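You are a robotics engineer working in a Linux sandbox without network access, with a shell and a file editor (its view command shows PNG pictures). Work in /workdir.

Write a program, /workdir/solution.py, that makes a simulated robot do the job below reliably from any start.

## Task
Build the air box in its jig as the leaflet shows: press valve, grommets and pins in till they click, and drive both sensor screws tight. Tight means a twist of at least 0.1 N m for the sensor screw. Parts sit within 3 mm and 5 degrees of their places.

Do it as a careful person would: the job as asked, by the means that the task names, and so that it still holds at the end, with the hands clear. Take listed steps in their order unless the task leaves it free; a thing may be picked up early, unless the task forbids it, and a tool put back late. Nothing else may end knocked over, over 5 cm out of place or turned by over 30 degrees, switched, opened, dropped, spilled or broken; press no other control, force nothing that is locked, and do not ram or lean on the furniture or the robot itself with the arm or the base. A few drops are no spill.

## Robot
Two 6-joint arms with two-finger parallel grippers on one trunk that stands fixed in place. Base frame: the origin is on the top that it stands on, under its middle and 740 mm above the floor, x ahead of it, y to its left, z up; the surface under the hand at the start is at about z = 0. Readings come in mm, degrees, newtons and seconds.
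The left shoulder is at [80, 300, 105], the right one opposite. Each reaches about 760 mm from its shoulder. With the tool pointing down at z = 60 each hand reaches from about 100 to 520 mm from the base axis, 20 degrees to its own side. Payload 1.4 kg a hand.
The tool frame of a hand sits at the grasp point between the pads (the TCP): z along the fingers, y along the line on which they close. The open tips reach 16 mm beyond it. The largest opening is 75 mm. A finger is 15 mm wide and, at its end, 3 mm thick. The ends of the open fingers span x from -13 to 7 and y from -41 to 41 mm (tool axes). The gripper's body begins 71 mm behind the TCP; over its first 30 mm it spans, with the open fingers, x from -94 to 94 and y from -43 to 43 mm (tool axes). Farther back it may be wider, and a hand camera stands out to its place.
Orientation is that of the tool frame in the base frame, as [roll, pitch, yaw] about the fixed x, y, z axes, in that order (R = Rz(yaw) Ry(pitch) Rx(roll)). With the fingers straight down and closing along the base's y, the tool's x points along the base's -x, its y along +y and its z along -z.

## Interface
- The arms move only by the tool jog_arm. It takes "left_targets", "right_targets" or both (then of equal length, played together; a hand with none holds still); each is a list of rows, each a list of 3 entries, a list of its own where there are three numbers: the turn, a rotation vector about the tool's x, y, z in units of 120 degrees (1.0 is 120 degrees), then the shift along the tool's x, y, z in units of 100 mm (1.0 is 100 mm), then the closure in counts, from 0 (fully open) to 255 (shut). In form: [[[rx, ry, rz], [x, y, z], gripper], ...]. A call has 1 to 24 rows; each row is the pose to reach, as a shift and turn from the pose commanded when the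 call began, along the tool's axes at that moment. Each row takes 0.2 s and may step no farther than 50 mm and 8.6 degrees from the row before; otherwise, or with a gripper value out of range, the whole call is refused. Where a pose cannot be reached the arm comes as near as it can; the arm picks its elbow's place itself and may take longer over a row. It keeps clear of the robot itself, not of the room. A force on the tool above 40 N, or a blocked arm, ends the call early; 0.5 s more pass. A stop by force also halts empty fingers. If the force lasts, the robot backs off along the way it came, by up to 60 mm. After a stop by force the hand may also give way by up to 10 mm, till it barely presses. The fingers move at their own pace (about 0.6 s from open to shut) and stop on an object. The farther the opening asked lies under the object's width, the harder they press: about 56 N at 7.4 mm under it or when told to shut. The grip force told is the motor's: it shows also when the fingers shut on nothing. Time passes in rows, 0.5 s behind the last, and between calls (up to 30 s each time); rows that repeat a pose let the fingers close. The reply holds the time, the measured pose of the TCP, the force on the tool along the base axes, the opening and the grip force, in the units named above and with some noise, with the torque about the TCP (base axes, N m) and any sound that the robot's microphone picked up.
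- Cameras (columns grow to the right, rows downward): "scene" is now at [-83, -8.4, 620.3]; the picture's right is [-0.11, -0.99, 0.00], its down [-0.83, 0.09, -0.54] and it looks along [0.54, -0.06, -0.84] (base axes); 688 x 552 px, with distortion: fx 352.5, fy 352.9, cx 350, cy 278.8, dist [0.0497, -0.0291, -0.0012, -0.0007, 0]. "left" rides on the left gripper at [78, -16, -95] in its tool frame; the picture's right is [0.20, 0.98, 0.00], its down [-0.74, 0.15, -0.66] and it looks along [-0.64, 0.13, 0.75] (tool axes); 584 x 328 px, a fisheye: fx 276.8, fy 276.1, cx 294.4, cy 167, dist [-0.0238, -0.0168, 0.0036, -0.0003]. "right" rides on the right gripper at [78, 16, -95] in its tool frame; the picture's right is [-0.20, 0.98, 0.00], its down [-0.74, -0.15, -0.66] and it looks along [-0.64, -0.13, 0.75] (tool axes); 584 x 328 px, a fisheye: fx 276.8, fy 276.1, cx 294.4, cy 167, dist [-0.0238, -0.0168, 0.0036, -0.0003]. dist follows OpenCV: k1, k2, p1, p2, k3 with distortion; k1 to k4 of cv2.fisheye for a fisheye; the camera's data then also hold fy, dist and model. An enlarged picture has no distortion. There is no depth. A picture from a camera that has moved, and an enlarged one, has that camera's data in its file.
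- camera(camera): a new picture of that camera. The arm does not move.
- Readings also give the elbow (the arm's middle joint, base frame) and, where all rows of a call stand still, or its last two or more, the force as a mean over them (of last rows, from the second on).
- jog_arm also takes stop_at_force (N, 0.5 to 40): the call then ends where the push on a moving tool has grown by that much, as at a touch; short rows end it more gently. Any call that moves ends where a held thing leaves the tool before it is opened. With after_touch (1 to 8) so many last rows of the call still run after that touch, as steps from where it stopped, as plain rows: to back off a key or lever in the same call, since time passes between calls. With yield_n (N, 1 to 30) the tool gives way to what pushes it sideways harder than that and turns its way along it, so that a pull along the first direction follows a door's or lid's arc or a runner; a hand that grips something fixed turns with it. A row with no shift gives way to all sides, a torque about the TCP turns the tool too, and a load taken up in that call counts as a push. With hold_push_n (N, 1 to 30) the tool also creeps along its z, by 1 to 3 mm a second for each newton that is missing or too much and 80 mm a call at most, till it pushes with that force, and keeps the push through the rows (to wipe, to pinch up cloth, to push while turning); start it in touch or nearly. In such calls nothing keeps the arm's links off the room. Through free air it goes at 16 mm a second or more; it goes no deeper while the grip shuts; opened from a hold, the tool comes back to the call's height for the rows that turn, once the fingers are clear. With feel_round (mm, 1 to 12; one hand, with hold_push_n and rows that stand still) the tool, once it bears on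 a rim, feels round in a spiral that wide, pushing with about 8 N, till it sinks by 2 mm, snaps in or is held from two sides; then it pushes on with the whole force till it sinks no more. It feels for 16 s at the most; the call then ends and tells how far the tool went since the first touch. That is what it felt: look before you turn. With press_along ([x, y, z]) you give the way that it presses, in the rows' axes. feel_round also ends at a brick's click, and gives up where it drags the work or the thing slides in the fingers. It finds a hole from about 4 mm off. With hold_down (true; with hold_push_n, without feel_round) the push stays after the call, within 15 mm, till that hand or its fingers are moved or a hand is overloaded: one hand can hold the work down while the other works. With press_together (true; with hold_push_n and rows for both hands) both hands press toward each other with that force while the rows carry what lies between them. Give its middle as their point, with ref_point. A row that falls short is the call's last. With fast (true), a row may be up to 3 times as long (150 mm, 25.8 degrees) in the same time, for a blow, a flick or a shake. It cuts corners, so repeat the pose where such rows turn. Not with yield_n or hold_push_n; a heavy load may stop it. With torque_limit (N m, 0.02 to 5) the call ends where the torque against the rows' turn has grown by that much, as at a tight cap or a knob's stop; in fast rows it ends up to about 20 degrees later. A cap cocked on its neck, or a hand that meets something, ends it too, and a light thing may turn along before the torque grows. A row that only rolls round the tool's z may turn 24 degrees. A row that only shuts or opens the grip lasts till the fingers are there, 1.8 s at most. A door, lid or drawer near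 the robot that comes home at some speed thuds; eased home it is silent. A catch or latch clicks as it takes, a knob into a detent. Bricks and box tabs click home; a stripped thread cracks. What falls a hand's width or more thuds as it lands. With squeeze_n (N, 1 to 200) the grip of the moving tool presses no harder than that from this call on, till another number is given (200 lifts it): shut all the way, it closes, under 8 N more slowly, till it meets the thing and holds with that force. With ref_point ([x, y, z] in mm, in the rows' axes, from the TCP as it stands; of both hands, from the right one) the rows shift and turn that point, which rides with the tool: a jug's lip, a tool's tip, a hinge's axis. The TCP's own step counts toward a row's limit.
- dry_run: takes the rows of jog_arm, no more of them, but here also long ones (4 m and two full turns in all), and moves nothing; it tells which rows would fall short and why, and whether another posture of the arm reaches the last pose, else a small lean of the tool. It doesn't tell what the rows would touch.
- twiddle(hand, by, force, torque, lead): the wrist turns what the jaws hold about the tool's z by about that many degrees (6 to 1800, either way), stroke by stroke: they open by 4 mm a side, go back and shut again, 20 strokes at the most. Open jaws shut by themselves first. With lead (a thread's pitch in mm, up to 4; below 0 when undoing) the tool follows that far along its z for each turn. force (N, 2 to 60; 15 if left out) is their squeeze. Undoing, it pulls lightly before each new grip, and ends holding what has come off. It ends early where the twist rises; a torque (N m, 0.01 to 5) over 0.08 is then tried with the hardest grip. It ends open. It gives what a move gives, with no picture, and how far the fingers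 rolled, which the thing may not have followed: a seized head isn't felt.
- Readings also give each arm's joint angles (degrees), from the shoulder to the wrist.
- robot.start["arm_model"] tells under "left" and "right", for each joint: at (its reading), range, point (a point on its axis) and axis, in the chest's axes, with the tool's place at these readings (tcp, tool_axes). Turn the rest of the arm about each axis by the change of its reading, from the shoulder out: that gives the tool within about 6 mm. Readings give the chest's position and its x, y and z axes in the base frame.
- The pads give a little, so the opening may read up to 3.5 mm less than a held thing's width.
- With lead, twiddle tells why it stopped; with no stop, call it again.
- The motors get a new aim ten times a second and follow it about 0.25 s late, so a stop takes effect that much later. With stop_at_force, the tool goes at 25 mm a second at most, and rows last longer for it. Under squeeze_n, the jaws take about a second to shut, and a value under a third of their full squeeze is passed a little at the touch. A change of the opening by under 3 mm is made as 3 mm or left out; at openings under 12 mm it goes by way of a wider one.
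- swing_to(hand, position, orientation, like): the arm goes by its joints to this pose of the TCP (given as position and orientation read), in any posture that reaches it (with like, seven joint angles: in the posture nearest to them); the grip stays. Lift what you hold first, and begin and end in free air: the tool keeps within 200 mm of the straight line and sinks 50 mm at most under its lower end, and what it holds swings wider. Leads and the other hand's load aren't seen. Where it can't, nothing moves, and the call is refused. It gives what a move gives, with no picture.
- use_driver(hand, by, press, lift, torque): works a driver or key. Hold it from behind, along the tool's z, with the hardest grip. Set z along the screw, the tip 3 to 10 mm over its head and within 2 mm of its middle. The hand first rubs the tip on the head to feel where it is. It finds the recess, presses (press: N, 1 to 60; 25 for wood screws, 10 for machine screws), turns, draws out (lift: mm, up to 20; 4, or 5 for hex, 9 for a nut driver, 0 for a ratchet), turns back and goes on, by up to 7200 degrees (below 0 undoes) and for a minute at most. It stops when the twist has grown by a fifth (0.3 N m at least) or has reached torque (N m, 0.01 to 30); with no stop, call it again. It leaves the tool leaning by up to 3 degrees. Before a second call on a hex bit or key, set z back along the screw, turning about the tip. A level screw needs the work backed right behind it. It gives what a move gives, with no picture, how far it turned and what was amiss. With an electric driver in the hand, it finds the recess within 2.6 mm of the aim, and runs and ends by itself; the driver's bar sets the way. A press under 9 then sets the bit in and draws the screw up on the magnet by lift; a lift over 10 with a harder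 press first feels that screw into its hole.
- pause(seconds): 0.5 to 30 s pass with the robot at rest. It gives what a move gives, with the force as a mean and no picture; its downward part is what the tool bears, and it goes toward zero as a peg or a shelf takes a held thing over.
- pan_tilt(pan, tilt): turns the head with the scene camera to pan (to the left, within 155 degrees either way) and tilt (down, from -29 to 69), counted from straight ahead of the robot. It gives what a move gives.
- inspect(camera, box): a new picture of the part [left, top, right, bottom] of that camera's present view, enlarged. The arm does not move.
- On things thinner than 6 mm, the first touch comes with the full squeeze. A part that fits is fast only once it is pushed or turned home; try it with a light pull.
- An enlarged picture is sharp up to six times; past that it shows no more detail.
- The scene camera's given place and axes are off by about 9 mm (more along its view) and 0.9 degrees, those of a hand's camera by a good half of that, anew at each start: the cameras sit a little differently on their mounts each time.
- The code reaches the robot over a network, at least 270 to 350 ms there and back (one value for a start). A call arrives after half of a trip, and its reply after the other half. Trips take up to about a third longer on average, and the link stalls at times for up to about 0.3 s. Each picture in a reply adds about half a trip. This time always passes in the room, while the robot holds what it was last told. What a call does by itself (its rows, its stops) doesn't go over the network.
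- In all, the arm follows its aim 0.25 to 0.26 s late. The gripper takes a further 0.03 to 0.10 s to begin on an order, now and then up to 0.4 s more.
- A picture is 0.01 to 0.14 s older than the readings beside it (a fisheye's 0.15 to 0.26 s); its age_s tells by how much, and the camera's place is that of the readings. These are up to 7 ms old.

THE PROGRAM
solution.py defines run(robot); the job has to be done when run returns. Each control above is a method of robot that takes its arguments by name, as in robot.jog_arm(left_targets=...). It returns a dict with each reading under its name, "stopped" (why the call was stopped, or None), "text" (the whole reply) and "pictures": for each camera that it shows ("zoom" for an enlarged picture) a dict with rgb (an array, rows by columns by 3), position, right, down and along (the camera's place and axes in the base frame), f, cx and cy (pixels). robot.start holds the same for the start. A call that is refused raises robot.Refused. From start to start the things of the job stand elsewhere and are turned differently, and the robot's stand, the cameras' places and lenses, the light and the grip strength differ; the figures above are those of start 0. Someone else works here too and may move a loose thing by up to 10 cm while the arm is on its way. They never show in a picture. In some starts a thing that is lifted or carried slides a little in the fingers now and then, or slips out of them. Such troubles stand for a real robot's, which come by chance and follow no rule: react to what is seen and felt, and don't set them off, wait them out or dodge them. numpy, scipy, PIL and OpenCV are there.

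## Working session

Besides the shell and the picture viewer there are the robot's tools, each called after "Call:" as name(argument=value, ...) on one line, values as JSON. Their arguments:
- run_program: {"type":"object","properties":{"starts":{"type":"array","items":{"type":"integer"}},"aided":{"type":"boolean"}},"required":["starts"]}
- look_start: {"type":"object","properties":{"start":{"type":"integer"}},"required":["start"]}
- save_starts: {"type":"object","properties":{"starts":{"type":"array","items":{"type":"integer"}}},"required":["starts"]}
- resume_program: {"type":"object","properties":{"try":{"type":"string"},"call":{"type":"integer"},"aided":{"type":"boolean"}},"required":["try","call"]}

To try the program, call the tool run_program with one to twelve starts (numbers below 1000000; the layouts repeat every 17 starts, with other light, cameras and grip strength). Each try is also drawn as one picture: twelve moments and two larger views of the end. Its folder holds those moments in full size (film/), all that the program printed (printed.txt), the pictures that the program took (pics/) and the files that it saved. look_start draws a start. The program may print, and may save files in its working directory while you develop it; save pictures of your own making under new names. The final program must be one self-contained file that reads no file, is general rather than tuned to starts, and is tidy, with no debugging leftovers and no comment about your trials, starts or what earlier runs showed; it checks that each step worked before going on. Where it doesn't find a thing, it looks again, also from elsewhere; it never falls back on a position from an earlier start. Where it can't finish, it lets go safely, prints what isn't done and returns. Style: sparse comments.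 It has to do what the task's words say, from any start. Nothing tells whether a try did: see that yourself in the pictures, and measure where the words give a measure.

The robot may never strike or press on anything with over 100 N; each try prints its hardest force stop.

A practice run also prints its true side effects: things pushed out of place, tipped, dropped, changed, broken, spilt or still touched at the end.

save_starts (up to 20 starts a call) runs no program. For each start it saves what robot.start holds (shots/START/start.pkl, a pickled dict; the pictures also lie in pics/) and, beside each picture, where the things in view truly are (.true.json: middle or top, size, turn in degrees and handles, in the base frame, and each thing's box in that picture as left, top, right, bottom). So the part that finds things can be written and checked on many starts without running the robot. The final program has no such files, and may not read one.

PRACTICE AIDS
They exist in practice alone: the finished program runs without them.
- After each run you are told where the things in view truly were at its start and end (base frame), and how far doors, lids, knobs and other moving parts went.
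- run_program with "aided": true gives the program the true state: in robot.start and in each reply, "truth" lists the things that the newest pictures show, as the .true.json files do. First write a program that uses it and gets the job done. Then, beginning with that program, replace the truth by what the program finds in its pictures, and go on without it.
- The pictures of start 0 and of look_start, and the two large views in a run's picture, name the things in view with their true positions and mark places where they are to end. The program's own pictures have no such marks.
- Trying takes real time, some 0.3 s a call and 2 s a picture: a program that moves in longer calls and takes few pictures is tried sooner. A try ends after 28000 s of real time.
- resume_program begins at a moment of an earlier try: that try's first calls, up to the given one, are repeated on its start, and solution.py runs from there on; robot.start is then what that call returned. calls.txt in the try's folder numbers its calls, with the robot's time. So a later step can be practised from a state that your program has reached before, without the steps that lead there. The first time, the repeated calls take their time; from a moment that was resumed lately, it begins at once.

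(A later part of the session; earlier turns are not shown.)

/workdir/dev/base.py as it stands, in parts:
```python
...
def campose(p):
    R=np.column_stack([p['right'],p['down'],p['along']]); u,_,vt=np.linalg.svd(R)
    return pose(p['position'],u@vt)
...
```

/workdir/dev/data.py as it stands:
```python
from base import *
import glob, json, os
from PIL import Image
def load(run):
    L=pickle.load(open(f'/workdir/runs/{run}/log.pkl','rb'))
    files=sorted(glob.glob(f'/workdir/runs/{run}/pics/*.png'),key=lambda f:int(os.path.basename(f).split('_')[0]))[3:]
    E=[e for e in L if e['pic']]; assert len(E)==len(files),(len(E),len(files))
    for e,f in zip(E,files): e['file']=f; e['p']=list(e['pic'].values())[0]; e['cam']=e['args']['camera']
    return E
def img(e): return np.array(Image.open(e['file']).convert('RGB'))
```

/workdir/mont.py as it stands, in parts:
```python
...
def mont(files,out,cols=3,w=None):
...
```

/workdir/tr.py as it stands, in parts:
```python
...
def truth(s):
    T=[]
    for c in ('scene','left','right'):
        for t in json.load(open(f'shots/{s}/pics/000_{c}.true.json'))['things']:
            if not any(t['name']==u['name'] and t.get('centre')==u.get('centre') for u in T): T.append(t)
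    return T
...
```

View /workdir/pics/m.png

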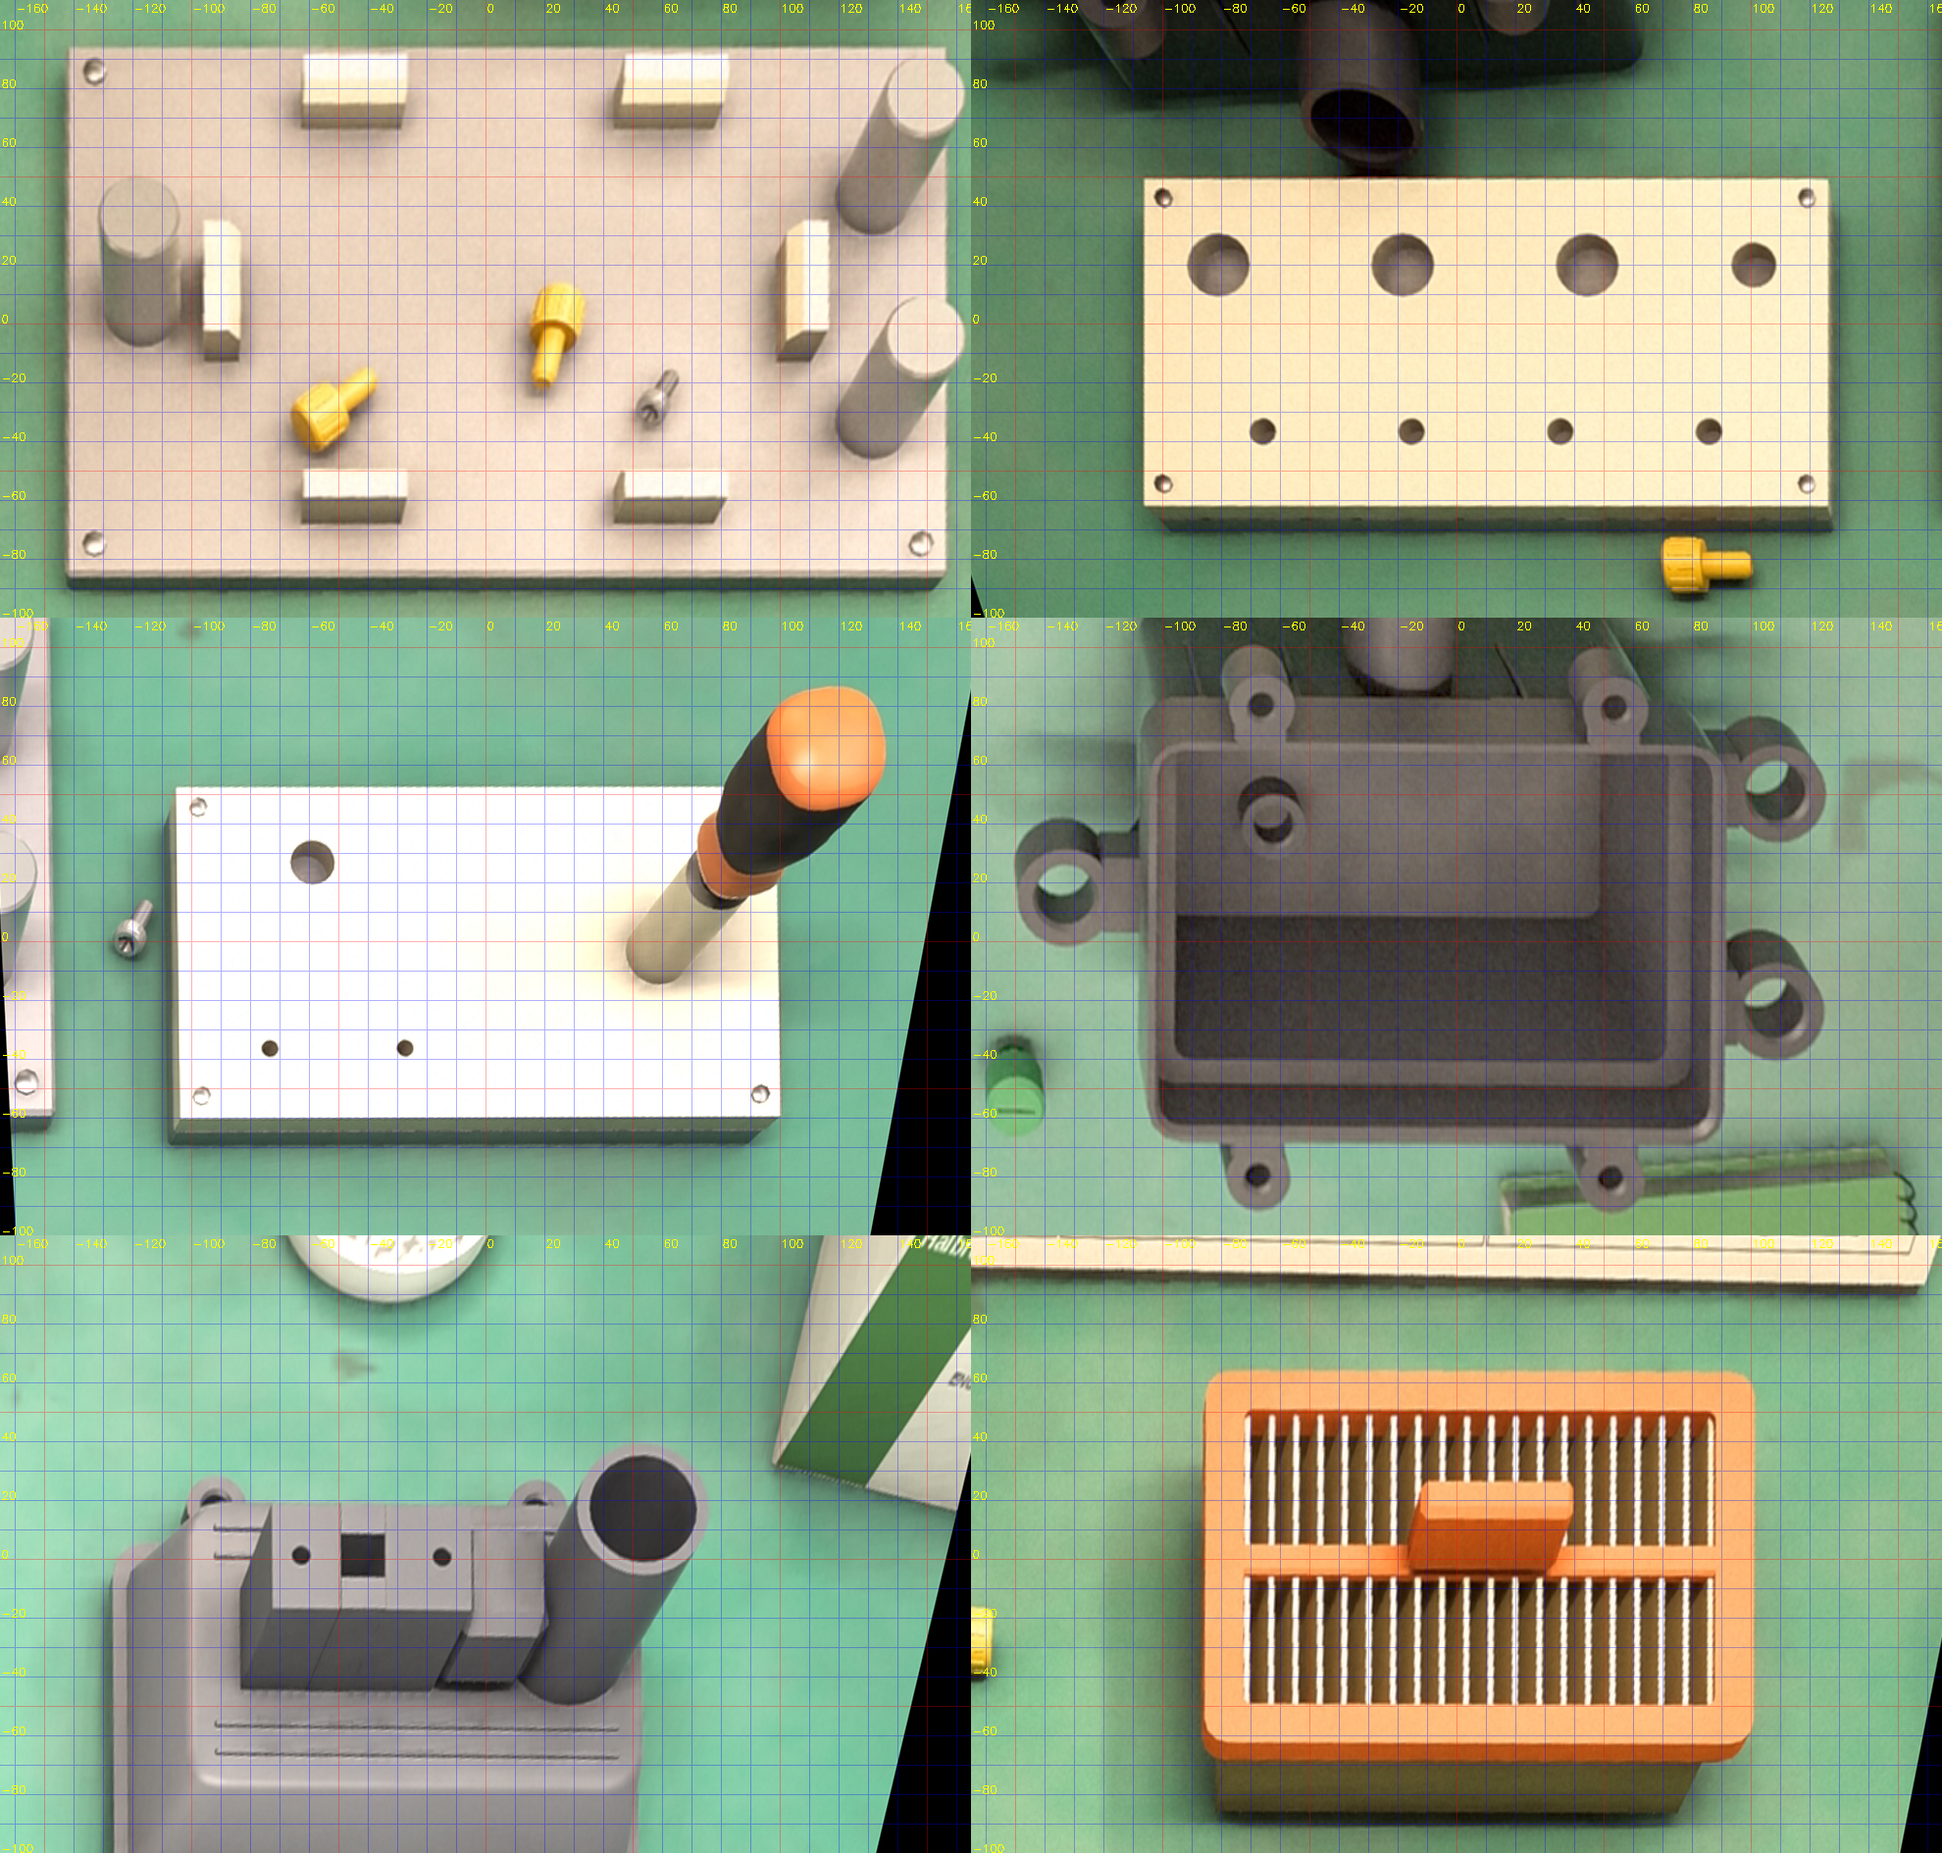

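```bash
cd /workdir/src; cat > a_geom.py <<'E'
"""Builds the compact air box in its jig with two arms. Lengths are in mm, angles in degrees."""
import itertools
import math

import cv2
import numpy as np
from scipy.spatial.transform import Rotation

# ---------------------------------------------------------------- geometry

DEG = math.pi / 180
UP = np.array([0., 0., 1.])
norm = np.linalg.norm


def rot(vector):
    return cv2.Rodrigues(np.asarray(vector, float) * DEG)[0]


def rotvec(R):
    return Rotation.from_matrix(R[:3, :3]).as_rotvec() / DEG


def rx(a):
    c, s = math.cos(a * DEG), math.sin(a * DEG)
    return np.array([[1, 0, 0], [0, c, -s], [0, s, c]])


def ry(a):
    c, s = math.cos(a * DEG), math.sin(a * DEG)
    return np.array([[c, 0, s], [0, 1, 0], [-s, 0, c]])


def rz(a):
    c, s = math.cos(a * DEG), math.sin(a * DEG)
    return np.array([[c, -s, 0], [s, c, 0], [0, 0, 1]])


def pose(p=(0, 0, 0), R=None):
    T = np.eye(4)
    T[:3, 3] = p
    if R is not None:
        T[:3, :3] = R
    return T


def inv(T):
    return pose(-T[:3, :3].T @ T[:3, 3], T[:3, :3].T)


def apply(T, points):
    return np.asarray(points, float) @ T[:3, :3].T + T[:3, 3]


def unit(v):
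    return v / (norm(v, axis=-1, keepdims=True) + 1e-12)


def wrap(a):
    return (a + 180) % 360 - 180


def shifted(T, v):
    return pose(T[:3, 3] + v, T[:3, :3])


def raised(T, height):
    return shifted(T, height * UP)


def nudged(T, d):
    """T shifted by d[:3] and turned about its own origin by d[3:], in the outer axes."""
    return pose(T[:3, 3] + d[:3], rot(d[3:]) @ T[:3, :3])


def between(A, B):
    """The nudge that takes A to B."""
    return np.r_[B[:3, 3] - A[:3, 3], rotvec(B[:3, :3] @ A[:3, :3].T)]


def angle(u, v):
    return math.acos(np.clip(unit(u) @ unit(v), -1, 1)) / DEG


def turn_onto(u, v):
    return rot(unit(np.cross(u, v)) * angle(u, v))


def heading(v):
    return math.atan2(v[1], v[0]) / DEG


def spread(sigmas, R=np.eye(3)):
    """Covariance of a nudge from its deviations along and about the axes R."""
    B = np.kron(np.eye(2), R[:3, :3])
    return B @ np.diag(np.square(np.asarray(sigmas, float))) @ B.T


E
cat > b_shape.py <<'E'
# ---------------------------------------------------------------- shapes


def outline(x0, x1, y0, y1, z, radius=0., pieces=4):
    if not radius:
        return np.array([[x1, y1, z], [x0, y1, z], [x0, y0, z], [x1, y0, z]], float)
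    corners = outline(x0 + radius, x1 - radius, y0 + radius, y1 - radius, z)
    turns = (np.arange(4)[:, None] + np.linspace(0, 1, pieces + 1)) * math.pi / 2
    arcs = np.stack([np.cos(turns), np.sin(turns), 0 * turns], -1)
    return (corners[:, None] + radius * arcs).reshape(-1, 3)


class Shape:
    """Edges to be matched in pictures, and convex solids that hide things and must not be hit."""
    FACES = 14

    def __init__(self, step=1.5):
        self.step = step
        self.points, self.tangents, self.cones, self.planes, self.corners = [], [], [], [], []

    def count(self, length):
        return max(1, round(length / self.step))

    def edge(self, a, b):
        a, b = np.array(a, float), np.array(b, float)
        n = self.count(norm(b - a))
        self.points.append(a + np.outer((np.arange(n) + .5) / n, b - a))
        self.tangents.append(np.tile(unit(b - a), (n, 1)))

    def loop(self, points):
        for a, b in zip(points, np.roll(points, -1, 0)):
            self.edge(a, b)

    def ring(self, centre, radius, R=np.eye(3)):
        n = max(16, self.count(2 * math.pi * radius))
        t = np.arange(n) * 2 * math.pi / n
        self.points.append(centre + radius * np.c_[np.cos(t), np.sin(t), 0 * t] @ R.T)
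        self.tangents.append(np.c_[-np.sin(t), np.cos(t), 0 * t] @ R.T)

    def solid(self, low, high):
        """The convex solid between two polygons with matching corners."""
        corners = np.vstack([low, high])
        normals = [np.cross(p[1] - p[0], p[2] - p[0]) for p in (low, high)]
        normals += list(np.cross(np.roll(high, -1, 0) - low, high - np.roll(low, -1, 0)))
        normals = unit(np.array(normals))
        normals *= np.sign(np.sum(normals * (np.vstack([low[0], high[0], low]) - corners.mean(0)), 1))[:, None]
        planes = np.c_[normals, (corners @ normals.T).max(0)]
        self.planes.append(planes[np.arange(self.FACES) % len(planes)])
        self.corners.append(corners)

    def prism(self, low, high):
        self.solid(low, high)
        self.loop(low)
        self.loop(high)
        for a, b in zip(low, high):
            self.edge(a, b)

    def block(self, x0, x1, y0, y1, z0, z1, radius=0.):
        self.solid(outline(x0, x1, y0, y1, z0, radius, 1), outline(x0, x1, y0, y1, z1, radius, 1))

    def box(self, x0, x1, y0, y1, z0, z1, radius=0.):
        if not radius:
            return self.prism(outline(x0, x1, y0, y1, z0), outline(x0, x1, y0, y1, z1))
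        self.block(x0, x1, y0, y1, z0, z1, radius)
        for z in (z0, z1):
            self.loop(outline(x0, x1, y0, y1, z, radius))

    def lathe(self, centre, profile, R=np.eye(3), rings=None):
        """A round body from (radius, height) pairs; rings lists those of them that show as edges."""
        at = [np.array(centre, float) + R[:, 2] * z for _, z in profile]
        t = np.arange(12) * math.pi / 6
        circle = np.c_[np.cos(t), np.sin(t), 0 * t] @ R.T
        for i, (r, z) in enumerate(profile):
            if rings is None or i in rings:
                self.ring(at[i], r, R)
            if i and abs(z - profile[i - 1][1]) > 1e-6:
                r0, length = profile[i - 1][0], z - profile[i - 1][1]
                self.solid(at[i - 1] + r0 * circle, at[i] + r * circle)
                n = self.count(abs(length))
                for s in (np.arange(n) + .5) / n:
                    self.cones.append([*(at[i - 1] + s * (at[i] - at[i - 1])), *R[:, 2],
                                       r0 + s * (r - r0), (r - r0) / length])

    def done(self):
        self.points = np.vstack(self.points or [np.zeros((0, 3))])
        self.tangents = np.vstack(self.tangents or [np.zeros((0, 3))])
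        self.cones = np.array(self.cones).reshape(-1, 8)
        self.planes = np.array(self.planes, np.float32)
        self.balls = np.array([[*c.mean(0), norm(c - c.mean(0), axis=1).max()] for c in self.corners])
        self.corners = np.vstack(self.corners)
        self.middle = (self.corners.min(0) + self.corners.max(0)) / 2
        self.radius = norm(self.corners - self.middle, axis=1).max()
        return self

    def edges(self, eye):
        """Points and tangents of all edges, with the outlines of round bodies as seen from eye."""
        centre, axis, r, slope = np.split(self.cones, [3, 6, 7], 1)
        along = np.sum((eye - centre) * axis, 1, keepdims=True)
        across = eye - centre - along * axis
        c = np.clip((r + slope * along) / (norm(across, axis=1, keepdims=True) + 1e-9), -1, 1)
        u = unit(across)
        rays = [c * u + side * np.sqrt(1 - c * c) * np.cross(axis, u) for side in (1, -1)]
        return (np.vstack([self.points] + [centre + r * w for w in rays]),
                np.vstack([self.tangents] + [unit(axis + slope * w) for w in rays]))

    def hides(self, eye, points, inset=.12):
        rays = (points - eye).astype(np.float32)
        to = self.balls[:, :3] - eye
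        t = np.clip(rays @ to.T / np.sum(rays * rays, 1)[:, None], 0, 1)
        i, j = np.nonzero(norm(t[..., None] * rays[:, None] - to, axis=2) < self.balls[:, 3])
        planes = self.planes[j]
        rate = np.einsum('nkc,nc->nk', planes[..., :3], rays[i])
        t = (planes[..., 3] - inset - planes[..., :3] @ eye.astype(np.float32)) / np.where(rate == 0, 1e-9, rate)
        enter = np.where(rate < 0, t, 0).max(1, initial=0)
        leave = np.where(rate >= 0, t, 1).min(1, initial=1)
        hidden = np.zeros(len(points), bool)
        hidden[i[enter < leave]] = True
        return hidden

    def distance(self, points, beyond=40.):
        """How far each point is outside the solids, up to beyond; below zero inside."""
        out = np.full(len(points), beyond)
        i, j = np.nonzero(norm(points[:, None] - self.balls[:, :3], axis=2) < self.balls[:, 3] + beyond)
        planes = self.planes[j]
        gaps = np.einsum('nkc,nc->nk', planes[..., :3], points[i]) - planes[..., 3]
        np.minimum.at(out, i, gaps.max(1, initial=-1e9))
        return out


class Thing:
    """A shape at a pose; cov is how far that pose may be off."""

    def __init__(self, shape, T=None, kind=None):
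        self.shape, self.T, self.kind = shape, T, kind
        self.cov = None

    @property
    def middle(self):
        return apply(self.T, self.shape.middle)


E
cat > d_vision.py <<'E'
# ---------------------------------------------------------------- matching shapes in pictures

BINS = 8


class View:
    """An undistorted picture and the pose T of its camera."""

    def __init__(self, picture, T):
        self.rgb, self.T, self.cov = picture['rgb'], T, None
        self.f, self.c = picture['f'], np.array([picture['cx'], picture['cy']]) - .5
        self.size = np.array(self.rgb.shape[1::-1])
        self.tones = cv2.GaussianBlur(255 * (self.rgb.astype(np.float32) / 255) ** .7, (0, 0), .8)
        grain = np.abs(self.tones[:, 2:] - self.tones[:, :-2])[::4, ::4]
        self.noise = max(1., 1.5 * float(np.median(norm(grain, axis=2))))
        self.maps = {}

    def project(self, points):
        p = apply(inv(self.T), points)
        return self.f * p[..., :2] / np.maximum(p[..., 2:], 1e-3) + self.c

    def inside(self, pixels, border=3):
        return np.all((pixels > border) & (pixels < self.size - 1 - border), -1)

    def ground(self, pixels, height=0.):
        """Where the rays through these pixels meet a level plane."""
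        p = (np.asarray(pixels, float) - self.c) / self.f
        rays = np.concatenate([p, np.ones_like(p[..., :1])], -1) @ self.T[:3, :3].T
        return self.T[:3, 3] + rays * (height - self.T[2, 3]) / np.minimum(rays[..., 2:], -1e-3)

    def scale(self, point):
        """Pixels per mm at a point."""
        return self.f / max(apply(inv(self.T), point)[2], 1.)

    def hidden(self, points, things):
        out = np.zeros(len(points), bool)
        for thing in things:
            back = inv(thing.T)
            out |= thing.shape.hides(apply(back, self.T[:3, 3]), apply(back, points))
        return out

    def visible(self, thing, others=(), most=500, border=3):
        """The edge points of a thing that should show, and their tangents, in its own frame."""
        points, tangents = thing.shape.edges(apply(inv(thing.T), self.T[:3, 3]))
        world = apply(thing.T, points)
        keep = np.nonzero(self.inside(self.project(world), border))[0]
        if len(keep) > 2 * most:
            keep = keep[np.linspace(0, len(keep) - 1, 2 * most).astype(int)]
        keep = keep[~self.hidden(world[keep], [thing] + [o for o in others if o is not thing])]
        return points[keep], tangents[keep]

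    def normals(self, points, tangents):
        pixels = self.project(points)
        along = unit(self.project(points + .1 * tangents) - pixels)
        return pixels, along[..., ::-1] * [-1, 1]

    def nearest_edges(self, pixels, normals, sigma):
        """The offset along each normal to the likeliest edge of the picture, and its strength."""
        reach = int(2.5 * sigma + 3)
        steps = np.arange(-reach, reach + 1.)
        line = pixels[:, None] + normals[:, None] * steps[:, None]
        strips = [cv2.remap(self.tones, (line + k * normals[:, None, ::-1] * [1, -1]).astype(np.float32), None,
                            cv2.INTER_LINEAR, borderMode=cv2.BORDER_REPLICATE) for k in (-1.5, 0, 1.5)]
        mean = sum(strips) / 3
        slope = norm(mean[:, 2:] - mean[:, :-2], axis=2)
        skew = norm(strips[2] - strips[0], axis=2)[:, 2:-2]
        a, b, c = slope[:, :-2], slope[:, 1:-1], slope[:, 2:]
        offsets = steps[2:-2] + np.clip(.5 * (a - c) / np.minimum(a - 2 * b + c, -1e-6), -.5, .5)
        strength = np.clip(b - self.noise - .6 * skew, 0, None) * ((b >= a) & (b > c))
        strength /= strength + 3 * self.noise + 4
        best = np.argmax(strength * np.exp(-.5 * (offsets / sigma) ** 2), 1)
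        rows = np.arange(len(pixels))
        return offsets[rows, best], strength[rows, best]

    def edge_maps(self, blur):
        """For each edge direction, how near each pixel is to such an edge."""
        if 0 not in self.maps:
            gx, gy = (cv2.Sobel(self.tones, cv2.CV_32F, *d, scale=.25) for d in ((1, 0), (0, 1)))
            xx, yy, xy = (np.sum(a * b, 2) for a, b in ((gx, gx), (gy, gy), (gx, gy)))
            size, turn = np.sqrt(xx + yy), .5 * np.arctan2(2 * xy, xx - yy)
            thin = cv2.Canny((8 * size * np.cos(turn)).astype(np.int16), (8 * size * np.sin(turn)).astype(np.int16),
                             8 * (2 * self.noise + 1), 8 * (3.5 * self.noise + 3), L2gradient=True) > 0
            close = [np.abs((turn / math.pi * BINS - k + BINS / 2) % BINS - BINS / 2) < .9 for k in range(BINS)]
            self.maps[0] = np.array([cv2.distanceTransform((~(thin & c)).astype(np.uint8), cv2.DIST_L2, 3)
                                     for c in close])
        if blur not in self.maps:
            near = np.exp(-.5 * np.minimum(self.maps[0] / blur, 9) ** 2)
            clutter = np.array([cv2.blur(m, (int(8 * blur) + 9,) * 2) for m in near])
            self.maps[blur] = near - .7 * clutter
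        return self.maps[blur]

    def scores(self, points, tangents, shifts, blur, in_pixels=False):
        """How well these edges match after each of the shifts."""
        if len(points) < 8:
            return np.zeros(len(shifts))
        pixels, normals = self.normals(points, tangents)
        bins = np.round(np.arctan2(normals[:, 1], normals[:, 0]) / math.pi * BINS).astype(int) % BINS
        moved = pixels + shifts[:, None] if in_pixels else self.project(points + shifts[:, None])
        u, v = np.moveaxis(np.clip(np.round(moved), 0, self.size - 1).astype(int), -1, 0)
        seen = self.inside(moved, 1)
        return (self.edge_maps(blur)[bins, v, u] * seen).sum(1) / np.maximum(seen.sum(1), .6 * len(points))

    def support(self, thing, others=(), within=1.5):
        """The share of a thing's visible edges that the picture bears out, and how many points that is of."""
        points, tangents = self.visible(thing, others)
        if len(points) < 8:
            return 0., len(points)
        offsets, strength = self.nearest_edges(
            *self.normals(apply(thing.T, points), tangents @ thing.T[:3, :3].T), within)
        return float(np.mean(np.minimum(1, 2.5 * strength) * (np.abs(offsets) < within))), len(points)


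def grid(reach, step):
    n = max(1, math.ceil(reach / step))
    g = np.array(list(itertools.product(np.arange(-n, n + 1) * step, repeat=2)), float)
    return g[norm(g, axis=1) <= reach + step / 2]


def edge_rows(view, thing, points, tangents, sigma):
    """Weighted residuals of a thing's edges, and how they change with a shift of each point."""
    world = apply(thing.T, points)
    pixels, normals = view.normals(world, tangents @ thing.T[:3, :3].T)
    offsets, strength = view.nearest_edges(pixels, normals, sigma)
    p = apply(inv(view.T), world)
    rate = np.c_[normals, -np.sum(normals * p[:, :2], 1) / p[:, 2]] * view.f / p[:, 2:] @ view.T[:3, :3].T
    gap = max(thing.shape.step * view.scale(world.mean(0)), 1.)
    weight = strength / (1 + (offsets / (.6 * sigma)) ** 2) ** 2 * min(1., gap / 12) / (.5 + .1 * sigma ** 2)
    return world, rate, offsets, weight


def refine(pairs, free, others=(), sigmas=(5, 3, 3, 1.5, 1.5, 1)):
    """Moves the free views and things so that each (view, thing) pair agrees; gives the joint covariance."""
    start = [x.T for x in free]
    prior = np.zeros((6 * len(free),) * 2)
    for k, x in enumerate(free):
        prior[6 * k:6 * k + 6, 6 * k:6 * k + 6] = np.linalg.inv(x.cov + 1e-8 * np.eye(6))
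    H = prior
    for n, sigma in enumerate(sigmas):
        if n in (0, len(sigmas) // 2):
            edges = [view.visible(thing, others) for view, thing in pairs]
        H, g = prior.copy(), prior @ np.concatenate([between(x.T, T) for x, T in zip(free, start)])
        for (view, thing), (points, tangents) in zip(pairs, edges):
            if len(points) < 5:
                continue
            world, rate, offsets, weight = edge_rows(view, thing, points, tangents, sigma)
            J = np.zeros((len(points), len(H)))
            for k, x in enumerate(free):
                sign = (x is thing) - (x is view)
                if sign:
                    J[:, 6 * k:6 * k + 6] = sign * np.c_[rate, np.cross(world - x.T[:3, 3], rate) * DEG]
            H += J.T @ (J * weight[:, None])
            g += J.T @ (weight * offsets)
        for x, d in zip(free, np.linalg.solve(H, g).reshape(-1, 6)):
            x.T = nudged(x.T, d)
    return np.linalg.inv(H)


def search(view, thing, others, reach, turns=(0,), step=None, keep=1):
    """The best matching poses of a thing, as (score, pose), among level shifts and turns about the vertical."""
    start, centre, found = thing.T, thing.middle, []
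    step = step or max(3 / view.scale(centre), reach / 10)
    shifts = np.c_[grid(reach, step), np.zeros(len(grid(reach, step)))]
    blur = max(2, round(.7 * step * view.scale(centre)))
    for turn in turns:
        thing.T = pose(centre, rz(turn)) @ shifted(start, -centre)
        points, tangents = view.visible(thing, others, 150, -int(reach * view.scale(centre)))
        scores = view.scores(apply(thing.T, points), tangents @ thing.T[:3, :3].T, shifts, blur)
        found.append((scores.max(), shifted(thing.T, shifts[scores.argmax()])))
    thing.T = start
    return sorted(found, key=lambda c: -c[0])[:keep]


def aim_view(view, things, others, reach, rolls=(0,)):
    """Turns a view's camera so that known things fall on their edges; reach is in degrees."""
    pixels = reach * DEG * view.f
    step = max(3., pixels / 14)
    shifts, start, found = grid(pixels, step), view.T, []
    parts = [(t, *view.visible(t, others, 250, -int(pixels))) for t in things]
    points = np.vstack([apply(t.T, p) for t, p, _ in parts])
    tangents = np.vstack([u @ t.T[:3, :3].T for t, _, u in parts])
    if len(points) < 20:
        return 0.
    stride = 1 + len(points) // 400
    centre = np.r_[(view.size / 2 - view.c) / view.f, 1]
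    for roll in rolls:
        view.T = start @ pose(R=rot(unit(centre) * roll))
        scores = view.scores(points[::stride], tangents[::stride], shifts, max(2, round(.7 * step)), True)
        moved = centre + np.r_[shifts[scores.argmax()] / view.f, 0]
        found.append((scores.max(), view.T @ pose(R=turn_onto(moved, centre))))
    score, view.T = max(found, key=lambda c: c[0])
    return score


E
cat > ../dev/eng.py <<'E'
import os
for f in ('a_geom','b_shape','d_vision'): exec(compile(open(f'/workdir/src/{f}.py').read(),f'/workdir/src/{f}.py','exec'))
def overlay(view,things,others=(),gain=1,zoom=1):
    im=(255*(view.rgb/255.)**(1/gain)).astype('u1')
    im=cv2.resize(im,None,fx=zoom,fy=zoom,interpolation=cv2.INTER_CUBIC)
    for t in things:
        p,u=view.visible(t,list(things)+list(others),3000)
        if len(p)==0: continue
        px,n=view.normals(apply(t.T,p),u@t.T[:3,:3].T); o,s=view.nearest_edges(px,n,1.5)
        for (x,y),a,b in zip((px+.5)*zoom-.5,o,s):
            cv2.circle(im,(int(x*16),int(y*16)),8*zoom,(0,255,255) if abs(a)<1.2 and b>.1 else (255,0,255),-1,cv2.LINE_AA,4)
    return im
E
cat > ../dev/pm.py <<'E'
from eng import *
class P(dict):
    __getattr__=dict.__getitem__
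PAR=dict(
jig=P(X=149,Y=89,H=12,bx=141,by=81,br=4,kx=53,kl=17,ky=61,kw=12,kh=28,kh2=20,kc=5,ex=91,el=17,px=124,py=38,pr=12.5,ph=56),
rack=P(X=116,Y=56,H=14,bx=109,by=49,br=3,g0=-91,gd=62.5,gy=26,gr=10.4,vx=91,vr=7.5,pd=50.5,py=-30,pr=4.4),
stand=P(X=102,Y=56,H=14,bx=95,by=49,br=3,hx=-56,hy=30,hr=7.5,s0=-71,s1=-25,sy=-33,sr=2.8,tx=62,ty=0,tr=11,th=56),
housing=P(X=98,Y=68,R=10,H=70,z1=56,xi=94.5,yi=64.5,ri=7,zl=60,xl=85,yl=55,rl=5,bX=90,bY=60,bR=8,zf=4,ex=124,ey=38,er=17,ei=10.2,e0=44,e1=56,lx=60,ly=80,lr=11,li=4.2,l0=54,l1=70,vx=-45,vy=16,vr=11,vi=7,vh=14,tr=19,ti=16,tz=30,ty=94),
filter=P(X=93,Y=63,R=8,z0=30,z1=38,wx=80,wy=50,bw=5,hx=25,hy=6,hz=58,pX=83,pY=53),
cover=P(X=98,Y=68,R=10,z0=6,z1=10,lx=60,ly=80,lr=11,li=5,l0=6,l1=13,aX=90,aY=60,tX=74,tY=44,tz=40,x0=-66,x1=2,py=18,pz=66,s0=-56,s1=-8,sr=3,qx=-35,qw=7.5,qv=7.5,tx=48,tr=22,ti=18,th=79,gy=18,gz=56,gx=28),
sensor=P(x0=-29,x1=35,fy=11,f0=0,f1=3,h0=-21,h1=27,hr=3.5,bx=12,by=12,bz=24,ch=2.5,cx=7,cy=-23,c0=8,c1=22,px=6.5,py=6.5,pz=-24),
valve=P(R=11,r=7,z0=-8,z1=10,ch=1.5),
grommet=P(R=14.3,r=10,z0=-10,z1=11,wr=9,wz=12.5,hr=3.2),
pin=P(R=8,r=4,z0=-15,z1=14,ch=1.2),
screw=P(R=5,r=2.4,z0=-12,z1=4.5,ch=1.2),
)
class S(Shape):
    memo={}
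    def __init__(s,name,step=1.5): Shape.__init__(s,step); s.name=name; s.k=0
    def count(s,l):
        s.k+=1
        return S.memo.setdefault((s.name,s.k),Shape.count(s,l))
def plate(s,p):
    s.box(-p.X,p.X,-p.Y,p.Y,0,p.H)
    for a in (-1,1):
        for b in (-1,1): s.ring((a*p.bx,b*p.by,p.H),p.br)
def make(n,p):
    s=S(n,1.5 if n not in ('pin','screw','valve','grommet','sensor') else .8)
    if n=='jig':
        plate(s,p)
        sec=np.array([[0,p.H],[p.kw,p.H],[p.kw,p.kh],[p.kc,p.kh],[0,p.kh2]])
        for turn,d,x,l in [(0,p.ky,p.kx,p.kl),(0,p.ky,-p.kx,p.kl),(180,p.ky,p.kx,p.kl),(180,p.ky,-p.kx,p.kl),(90,p.ex,0,p.el),(270,p.ex,0,p.el)]:
            s.prism(*[np.c_[np.full(5,x+e),sec+[d,0]]@rz(turn).T for e in (-l,l)])
        for c in ((-p.px,0,0),(p.px,p.py,0),(p.px,-p.py,0)): s.lathe(c,[(p.pr,p.H),(p.pr,p.ph)])
    if n=='rack':
        plate(s,p)
        for k in range(3): s.ring((p.g0+k*p.gd,p.gy,p.H),p.gr)
        s.ring((p.vx,p.gy,p.H),p.vr)
        for k in range(4): s.ring(((k-1.5)*p.pd,p.py,p.H),p.pr)
    if n=='stand':
        plate(s,p); s.ring((p.hx,p.hy,p.H),p.hr)
        for x in (p.s0,p.s1): s.ring((x,p.sy,p.H),p.sr)
        s.lathe((p.tx,p.ty,0),[(p.tr,p.H),(p.tr,p.th)])
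    if n=='housing':
        for X,Y,z,r in ((p.X,p.Y,p.H,p.R),(p.X,p.Y,p.z1,p.R),(p.xi,p.yi,p.H,p.ri),(p.xi,p.yi,p.zl,p.ri),(p.xl,p.yl,p.zl,p.rl),(p.xl,p.yl,p.zf,p.rl),(p.bX,p.bY,0,p.bR)): s.loop(outline(-X,X,-Y,Y,z,r))
        for (xi,yi,X,Y,z0,z1) in ((p.xi,p.yi,p.X,p.Y,p.z1,p.H),(p.xl,p.yl,p.bX,p.bY,0,p.zl),(p.xl,p.yl,p.xi,p.yi,p.z1,p.zl)):
            s.block(xi,X,-Y+3,Y-3,z0,z1);s.block(-X,-xi,-Y+3,Y-3,z0,z1);s.block(-X+3,X-3,yi,Y,z0,z1);s.block(-X+3,X-3,-Y,-yi,z0,z1)
        s.block(-p.xl,p.xl,-p.yl,p.yl,0,p.zf)
        for x,y in ((-p.ex,0),(p.ex,p.ey),(p.ex,-p.ey)):
            s.lathe((x,y,0),[(p.er,p.e0),(p.er,p.e1)]); s.ring((x,y,p.e1),p.ei); s.block(*sorted((x*.72,x*.9)),y-10,y+10,p.e0,p.e1-1)
        for a in (-1,1):
            for b in (-1,1): s.lathe((a*p.lx,b*p.ly,0),[(p.lr,p.l0),(p.lr,p.l1)]); s.ring((a*p.lx,b*p.ly,p.l1),p.li)
        s.lathe((p.vx,p.vy,0),[(p.vr,p.zf),(p.vr,p.vh)]); s.ring((p.vx,p.vy,p.vh),p.vi)
        s.lathe((0,0,p.tz),[(p.tr,p.bY),(p.tr,p.ty)],rx(-90)); s.ring((0,p.ty,p.tz),p.ti,rx(-90))
    if n=='filter':
        s.box(-p.X,p.X,-p.Y,p.Y,p.z0,p.z1,p.R); s.box(-p.pX,p.pX,-p.pY,p.pY,0,p.z0); s.box(-p.hx,p.hx,-p.hy,p.hy,p.z1,p.hz)
        for a in (-1,1): s.loop(outline(-p.wx,p.wx,a*p.bw,a*p.wy,p.z1))
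    if n=='cover':
        s.box(-p.X,p.X,-p.Y,p.Y,p.z0,p.z1,p.R)
        s.solid(outline(-p.aX,p.aX,-p.aY,p.aY,p.z1,8,1),outline(-p.tX,p.tX,-p.tY,p.tY,p.tz,8,1)); s.loop(outline(-p.aX,p.aX,-p.aY,p.aY,p.z1,8))
        for a in (-1,1):
            for b in (-1,1): s.lathe((a*p.lx,b*p.ly,0),[(p.lr,p.l0),(p.lr,p.l1)]); s.ring((a*p.lx,b*p.ly,p.l1),p.li)
        s.box(p.x0,p.x1,-p.py,p.py,p.tz,p.pz); s.loop(outline(p.qx-p.qw,p.qx+p.qw,-p.qv,p.qv,p.pz)); s.block(p.x1,p.gx,-p.gy,p.gy,p.tz,p.gz)
        for x in (p.s0,p.s1): s.ring((x,0,p.pz),p.sr)
        s.lathe((p.tx,0,0),[(p.tr,p.tz),(p.tr,p.th)]); s.ring((p.tx,0,p.th),p.ti)
    if n=='sensor':
        s.box(p.x0,p.x1,-p.fy,p.fy,p.f0,p.f1)
        for x in (p.h0,p.h1): s.ring((x,0,p.f1),p.hr)
        s.prism(outline(-p.bx,p.bx,-p.by,p.by,p.f1+1,p.ch,1),outline(-p.bx,p.bx,-p.by,p.by,p.bz-p.ch,p.ch,1))
        s.solid(outline(-p.bx,p.bx,-p.by,p.by,p.bz-p.ch,p.ch,1),outline(-p.bx+p.ch,p.bx-p.ch,-p.by+p.ch,p.by-p.ch,p.bz,.1,1)); s.loop(outline(-p.bx+p.ch,p.bx-p.ch,-p.by+p.ch,p.by-p.ch,p.bz))
        s.box(-p.cx,p.cx,p.cy,-p.by,p.c0,p.c1); s.box(-p.px,p.px,-p.py,p.py,p.pz,0)
    if n=='valve': s.lathe((0,0,0),[(p.r,p.z0),(p.r,0),(p.R,0),(p.R,p.z1-p.ch),(p.R-p.ch,p.z1)])
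    if n=='grommet': s.lathe((0,0,0),[(p.r,p.z0),(p.r,0),(p.R,0),(p.R,p.z1),(p.wr,p.z1),(p.wr,p.wz)]); s.ring((0,0,p.wz),p.hr)
    if n in('pin','screw'): s.lathe((0,0,0),[(p.r-p.ch,p.z0),(p.r,p.z0+p.ch),(p.r,0),(p.R,0),(p.R,p.z1-p.ch),(p.R-p.ch,p.z1)],rings=(0,2,3,5))
    return s.done()
E
cat > ../dev/ba.py <<'E'
from pm import *
import data, base, pickle, sys
sys.path.insert(0,'/workdir'); from mont import mont
def flat(): return spread([10,10,.001,.001,.001,5])
def build(run):
    E=[e for e in data.load(run) if 'what' in e]; truth=pickle.load(open(f'/workdir/runs/{run}/truth.pkl','rb'))
    drv=[t for t in truth if 'driver' in t['name']][0]['centre']; o=np.array([drv[0]-296,drv[1]+455,0])
    th=[Thing(SH[n],pose(o+c,rz(-90)),n) for n,c in (('jig',[335,-107,0]),('rack',[299,200,0]),('stand',[301,-390,0]))]
    for t in th: t.cov=flat(); t.truth=None
    for t in truth:
        n=t['name'].split()[-1]
        if n not in SH or t['centre'][0]>650: continue
        c=np.array(t['centre']); R=rz(t['yaw'])
        if n=='housing' and run.endswith('8'): continue
        if n in('pin','screw') or 5<t['tilt']<175:
            if n in ('sensor','grommet'): continue
            R=None
        elif t['tilt']>175: R=R@rx(180)
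        x=Thing(SH[n],None,n); x.truth=t; x.cov=flat() if n in ('housing','filter','cover') else spread([2,2,1,.001,.001,5]); x.lying=R is None
        if R is None: R=ry(t['tilt'])
        x.T=pose(c-R@x.shape.middle,R)
        if n in ('housing','filter','cover'): x.T[2,3]=0
        th.append(x)
    V=[]
    for e in E:
        v=View(dict(e['p'],rgb=data.img(e)),base.campose(e['p'])); v.e=e; V.append(v)
    return th,V
SH={n:make(n,p) for n,p in PAR.items()}
if __name__=='__main__':
    out={}
    for run in ('005_start8','005_start7'):
        th,V=build(run); sc=[v for v in V if v.e['cam']=='scene']; ims=[]
        for v in sc:
            n=v.e['what'][0]; c=[t for t in th if t.kind==n and norm(t.middle[:2]-v.e['what'][1][:2])<30]
            if not c: continue
            t=c[0]; T0=t.T
            (s,T),=search(v,t,[],14,np.arange(0,360,10) if getattr(t,'lying',0) else (-2,0,2))
            t.T=T; refine([(v,t)],[t]); print(n,round(s,2),between(T0,t.T),v.support(t))
            t.T0=T0
            if n not in('pin','grommet','screw') or len(ims)<6: ims.append(overlay(v,[t],gain=1.3))
        out[run]=[t.T for t in th]
        mont(ims[:12],f'/workdir/pics/m{run[-1]}.png',4,500)
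    pickle.dump(out,open('init.pkl','wb'))
E
cd ../dev; time python3 ba.py
```

```text
filter 0.52 [ 4.35  8.32  0.    0.   -0.   -0.17] (0.6776836514472961, 548)
cover 0.34 [ 3.19  7.95 -0.   -0.    0.   -0.2 ] (0.5239384770393372, 640)
sensor 0.59 [ 3.38 10.79  0.23 -0.   -0.    0.18] (0.713117778301239, 574)
grommet 0.59 [ 1.8  11.35  0.39  0.   -0.   -0.  ] (0.8720185160636902, 376)
grommet 0.59 [ 2.13  9.89  0.26 -0.   -0.    2.  ] (0.871999979019165, 375)
pin 0.31 [   2.19   13.98    0.1     0.      0.   -130.17] (0.34829458594322205, 150)
pin 0.3 [ -3.49  14.61   0.05   0.    -0.   128.15] (0.4745199978351593, 223)
pin 0.23 [-3.24 11.6  -0.03  0.   -0.   77.44] (0.3202704191207886, 180)
pin 0.29 [ 3.53  8.82 -0.04 -0.    0.   91.27] (0.4044710695743561, 183)
screw 0.45 [ 3.44  7.81  0.11  0.   -0.    8.98] (0.586002767086029, 117)
screw 0.52 [ -5.64   8.72  -0.02   0.    -0.   149.96] (0.6463598608970642, 88)
valve 0.33 [-6.59 11.42  0.03 -0.    0.   -2.  ] (0.32244494557380676, 259)
jig 0.32 [ 1.09 13.12  0.   -0.   -0.    0.21] (0.46263787150382996, 736)
rack 0.23 [-0.28 13.14  0.    0.   -0.   -0.18] (0.3747202455997467, 809)
stand 0.51 [-1.03  2.49 -0.    0.    0.    0.16] (0.8022119998931885, 791)
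housing 0.43 [-1.71 -7.97 -0.   -0.    0.   -0.45] (0.6553701758384705, 684)
filter 0.59 [ 0.51 -8.12  0.   -0.   -0.   -0.19] (0.7461885809898376, 588)
cover 0.33 [ 0.31 -8.14 -0.   -0.    0.   -0.23] (0.5260367393493652, 636)
valve 0.6 [ 0.07 -7.31  0.01  0.   -0.   -2.  ] (0.7589719295501709, 266)
grommet 0.64 [-0.66 -7.13  0.26  0.   -0.    0.  ] (0.9942857027053833, 350)
grommet 0.66 [-0.13 -6.99  0.31  0.   -0.   -2.  ] (0.970108687877655, 368)
grommet 0.65 [-0.2  -7.05  0.24 -0.   -0.    2.  ] (0.9773442149162292, 366)
pin 0.54 [ -1.1   -6.69   0.01   0.    -0.   127.77] (0.7813287377357483, 162)
pin 0.51 [-0.59 -6.55 -0.05  0.   -0.   88.74] (0.6380850672721863, 191)
pin 0.58 [  0.27  -7.27   0.04   0.     0.   -12.39] (0.8734793066978455, 182)
pin 0.55 [ -0.1   -7.95   0.1    0.     0.   -91.31] (0.8162030577659607, 187)
screw 0.5 [ -7.96  -5.65  -0.15   0.     0.   156.9 ] (0.7270309329032898, 85)
screw 0.46 [  0.72  -9.84  -0.05  -0.     0.   -28.23] (0.6062179803848267, 118)
jig 0.57 [-0.64 -0.52  0.   -0.   -0.   -0.02] (0.7908757925033569, 728)
rack 0.55 [-1.89 -0.97 -0.   -0.    0.   -0.09] (0.7619330286979675, 809)
stand 0.45 [-4.03 -9.9  -0.    0.    0.    0.22] (0.6000909805297852, 780)
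real	0m10.843s
user	0m9.802s
sys	0m1.122s
```

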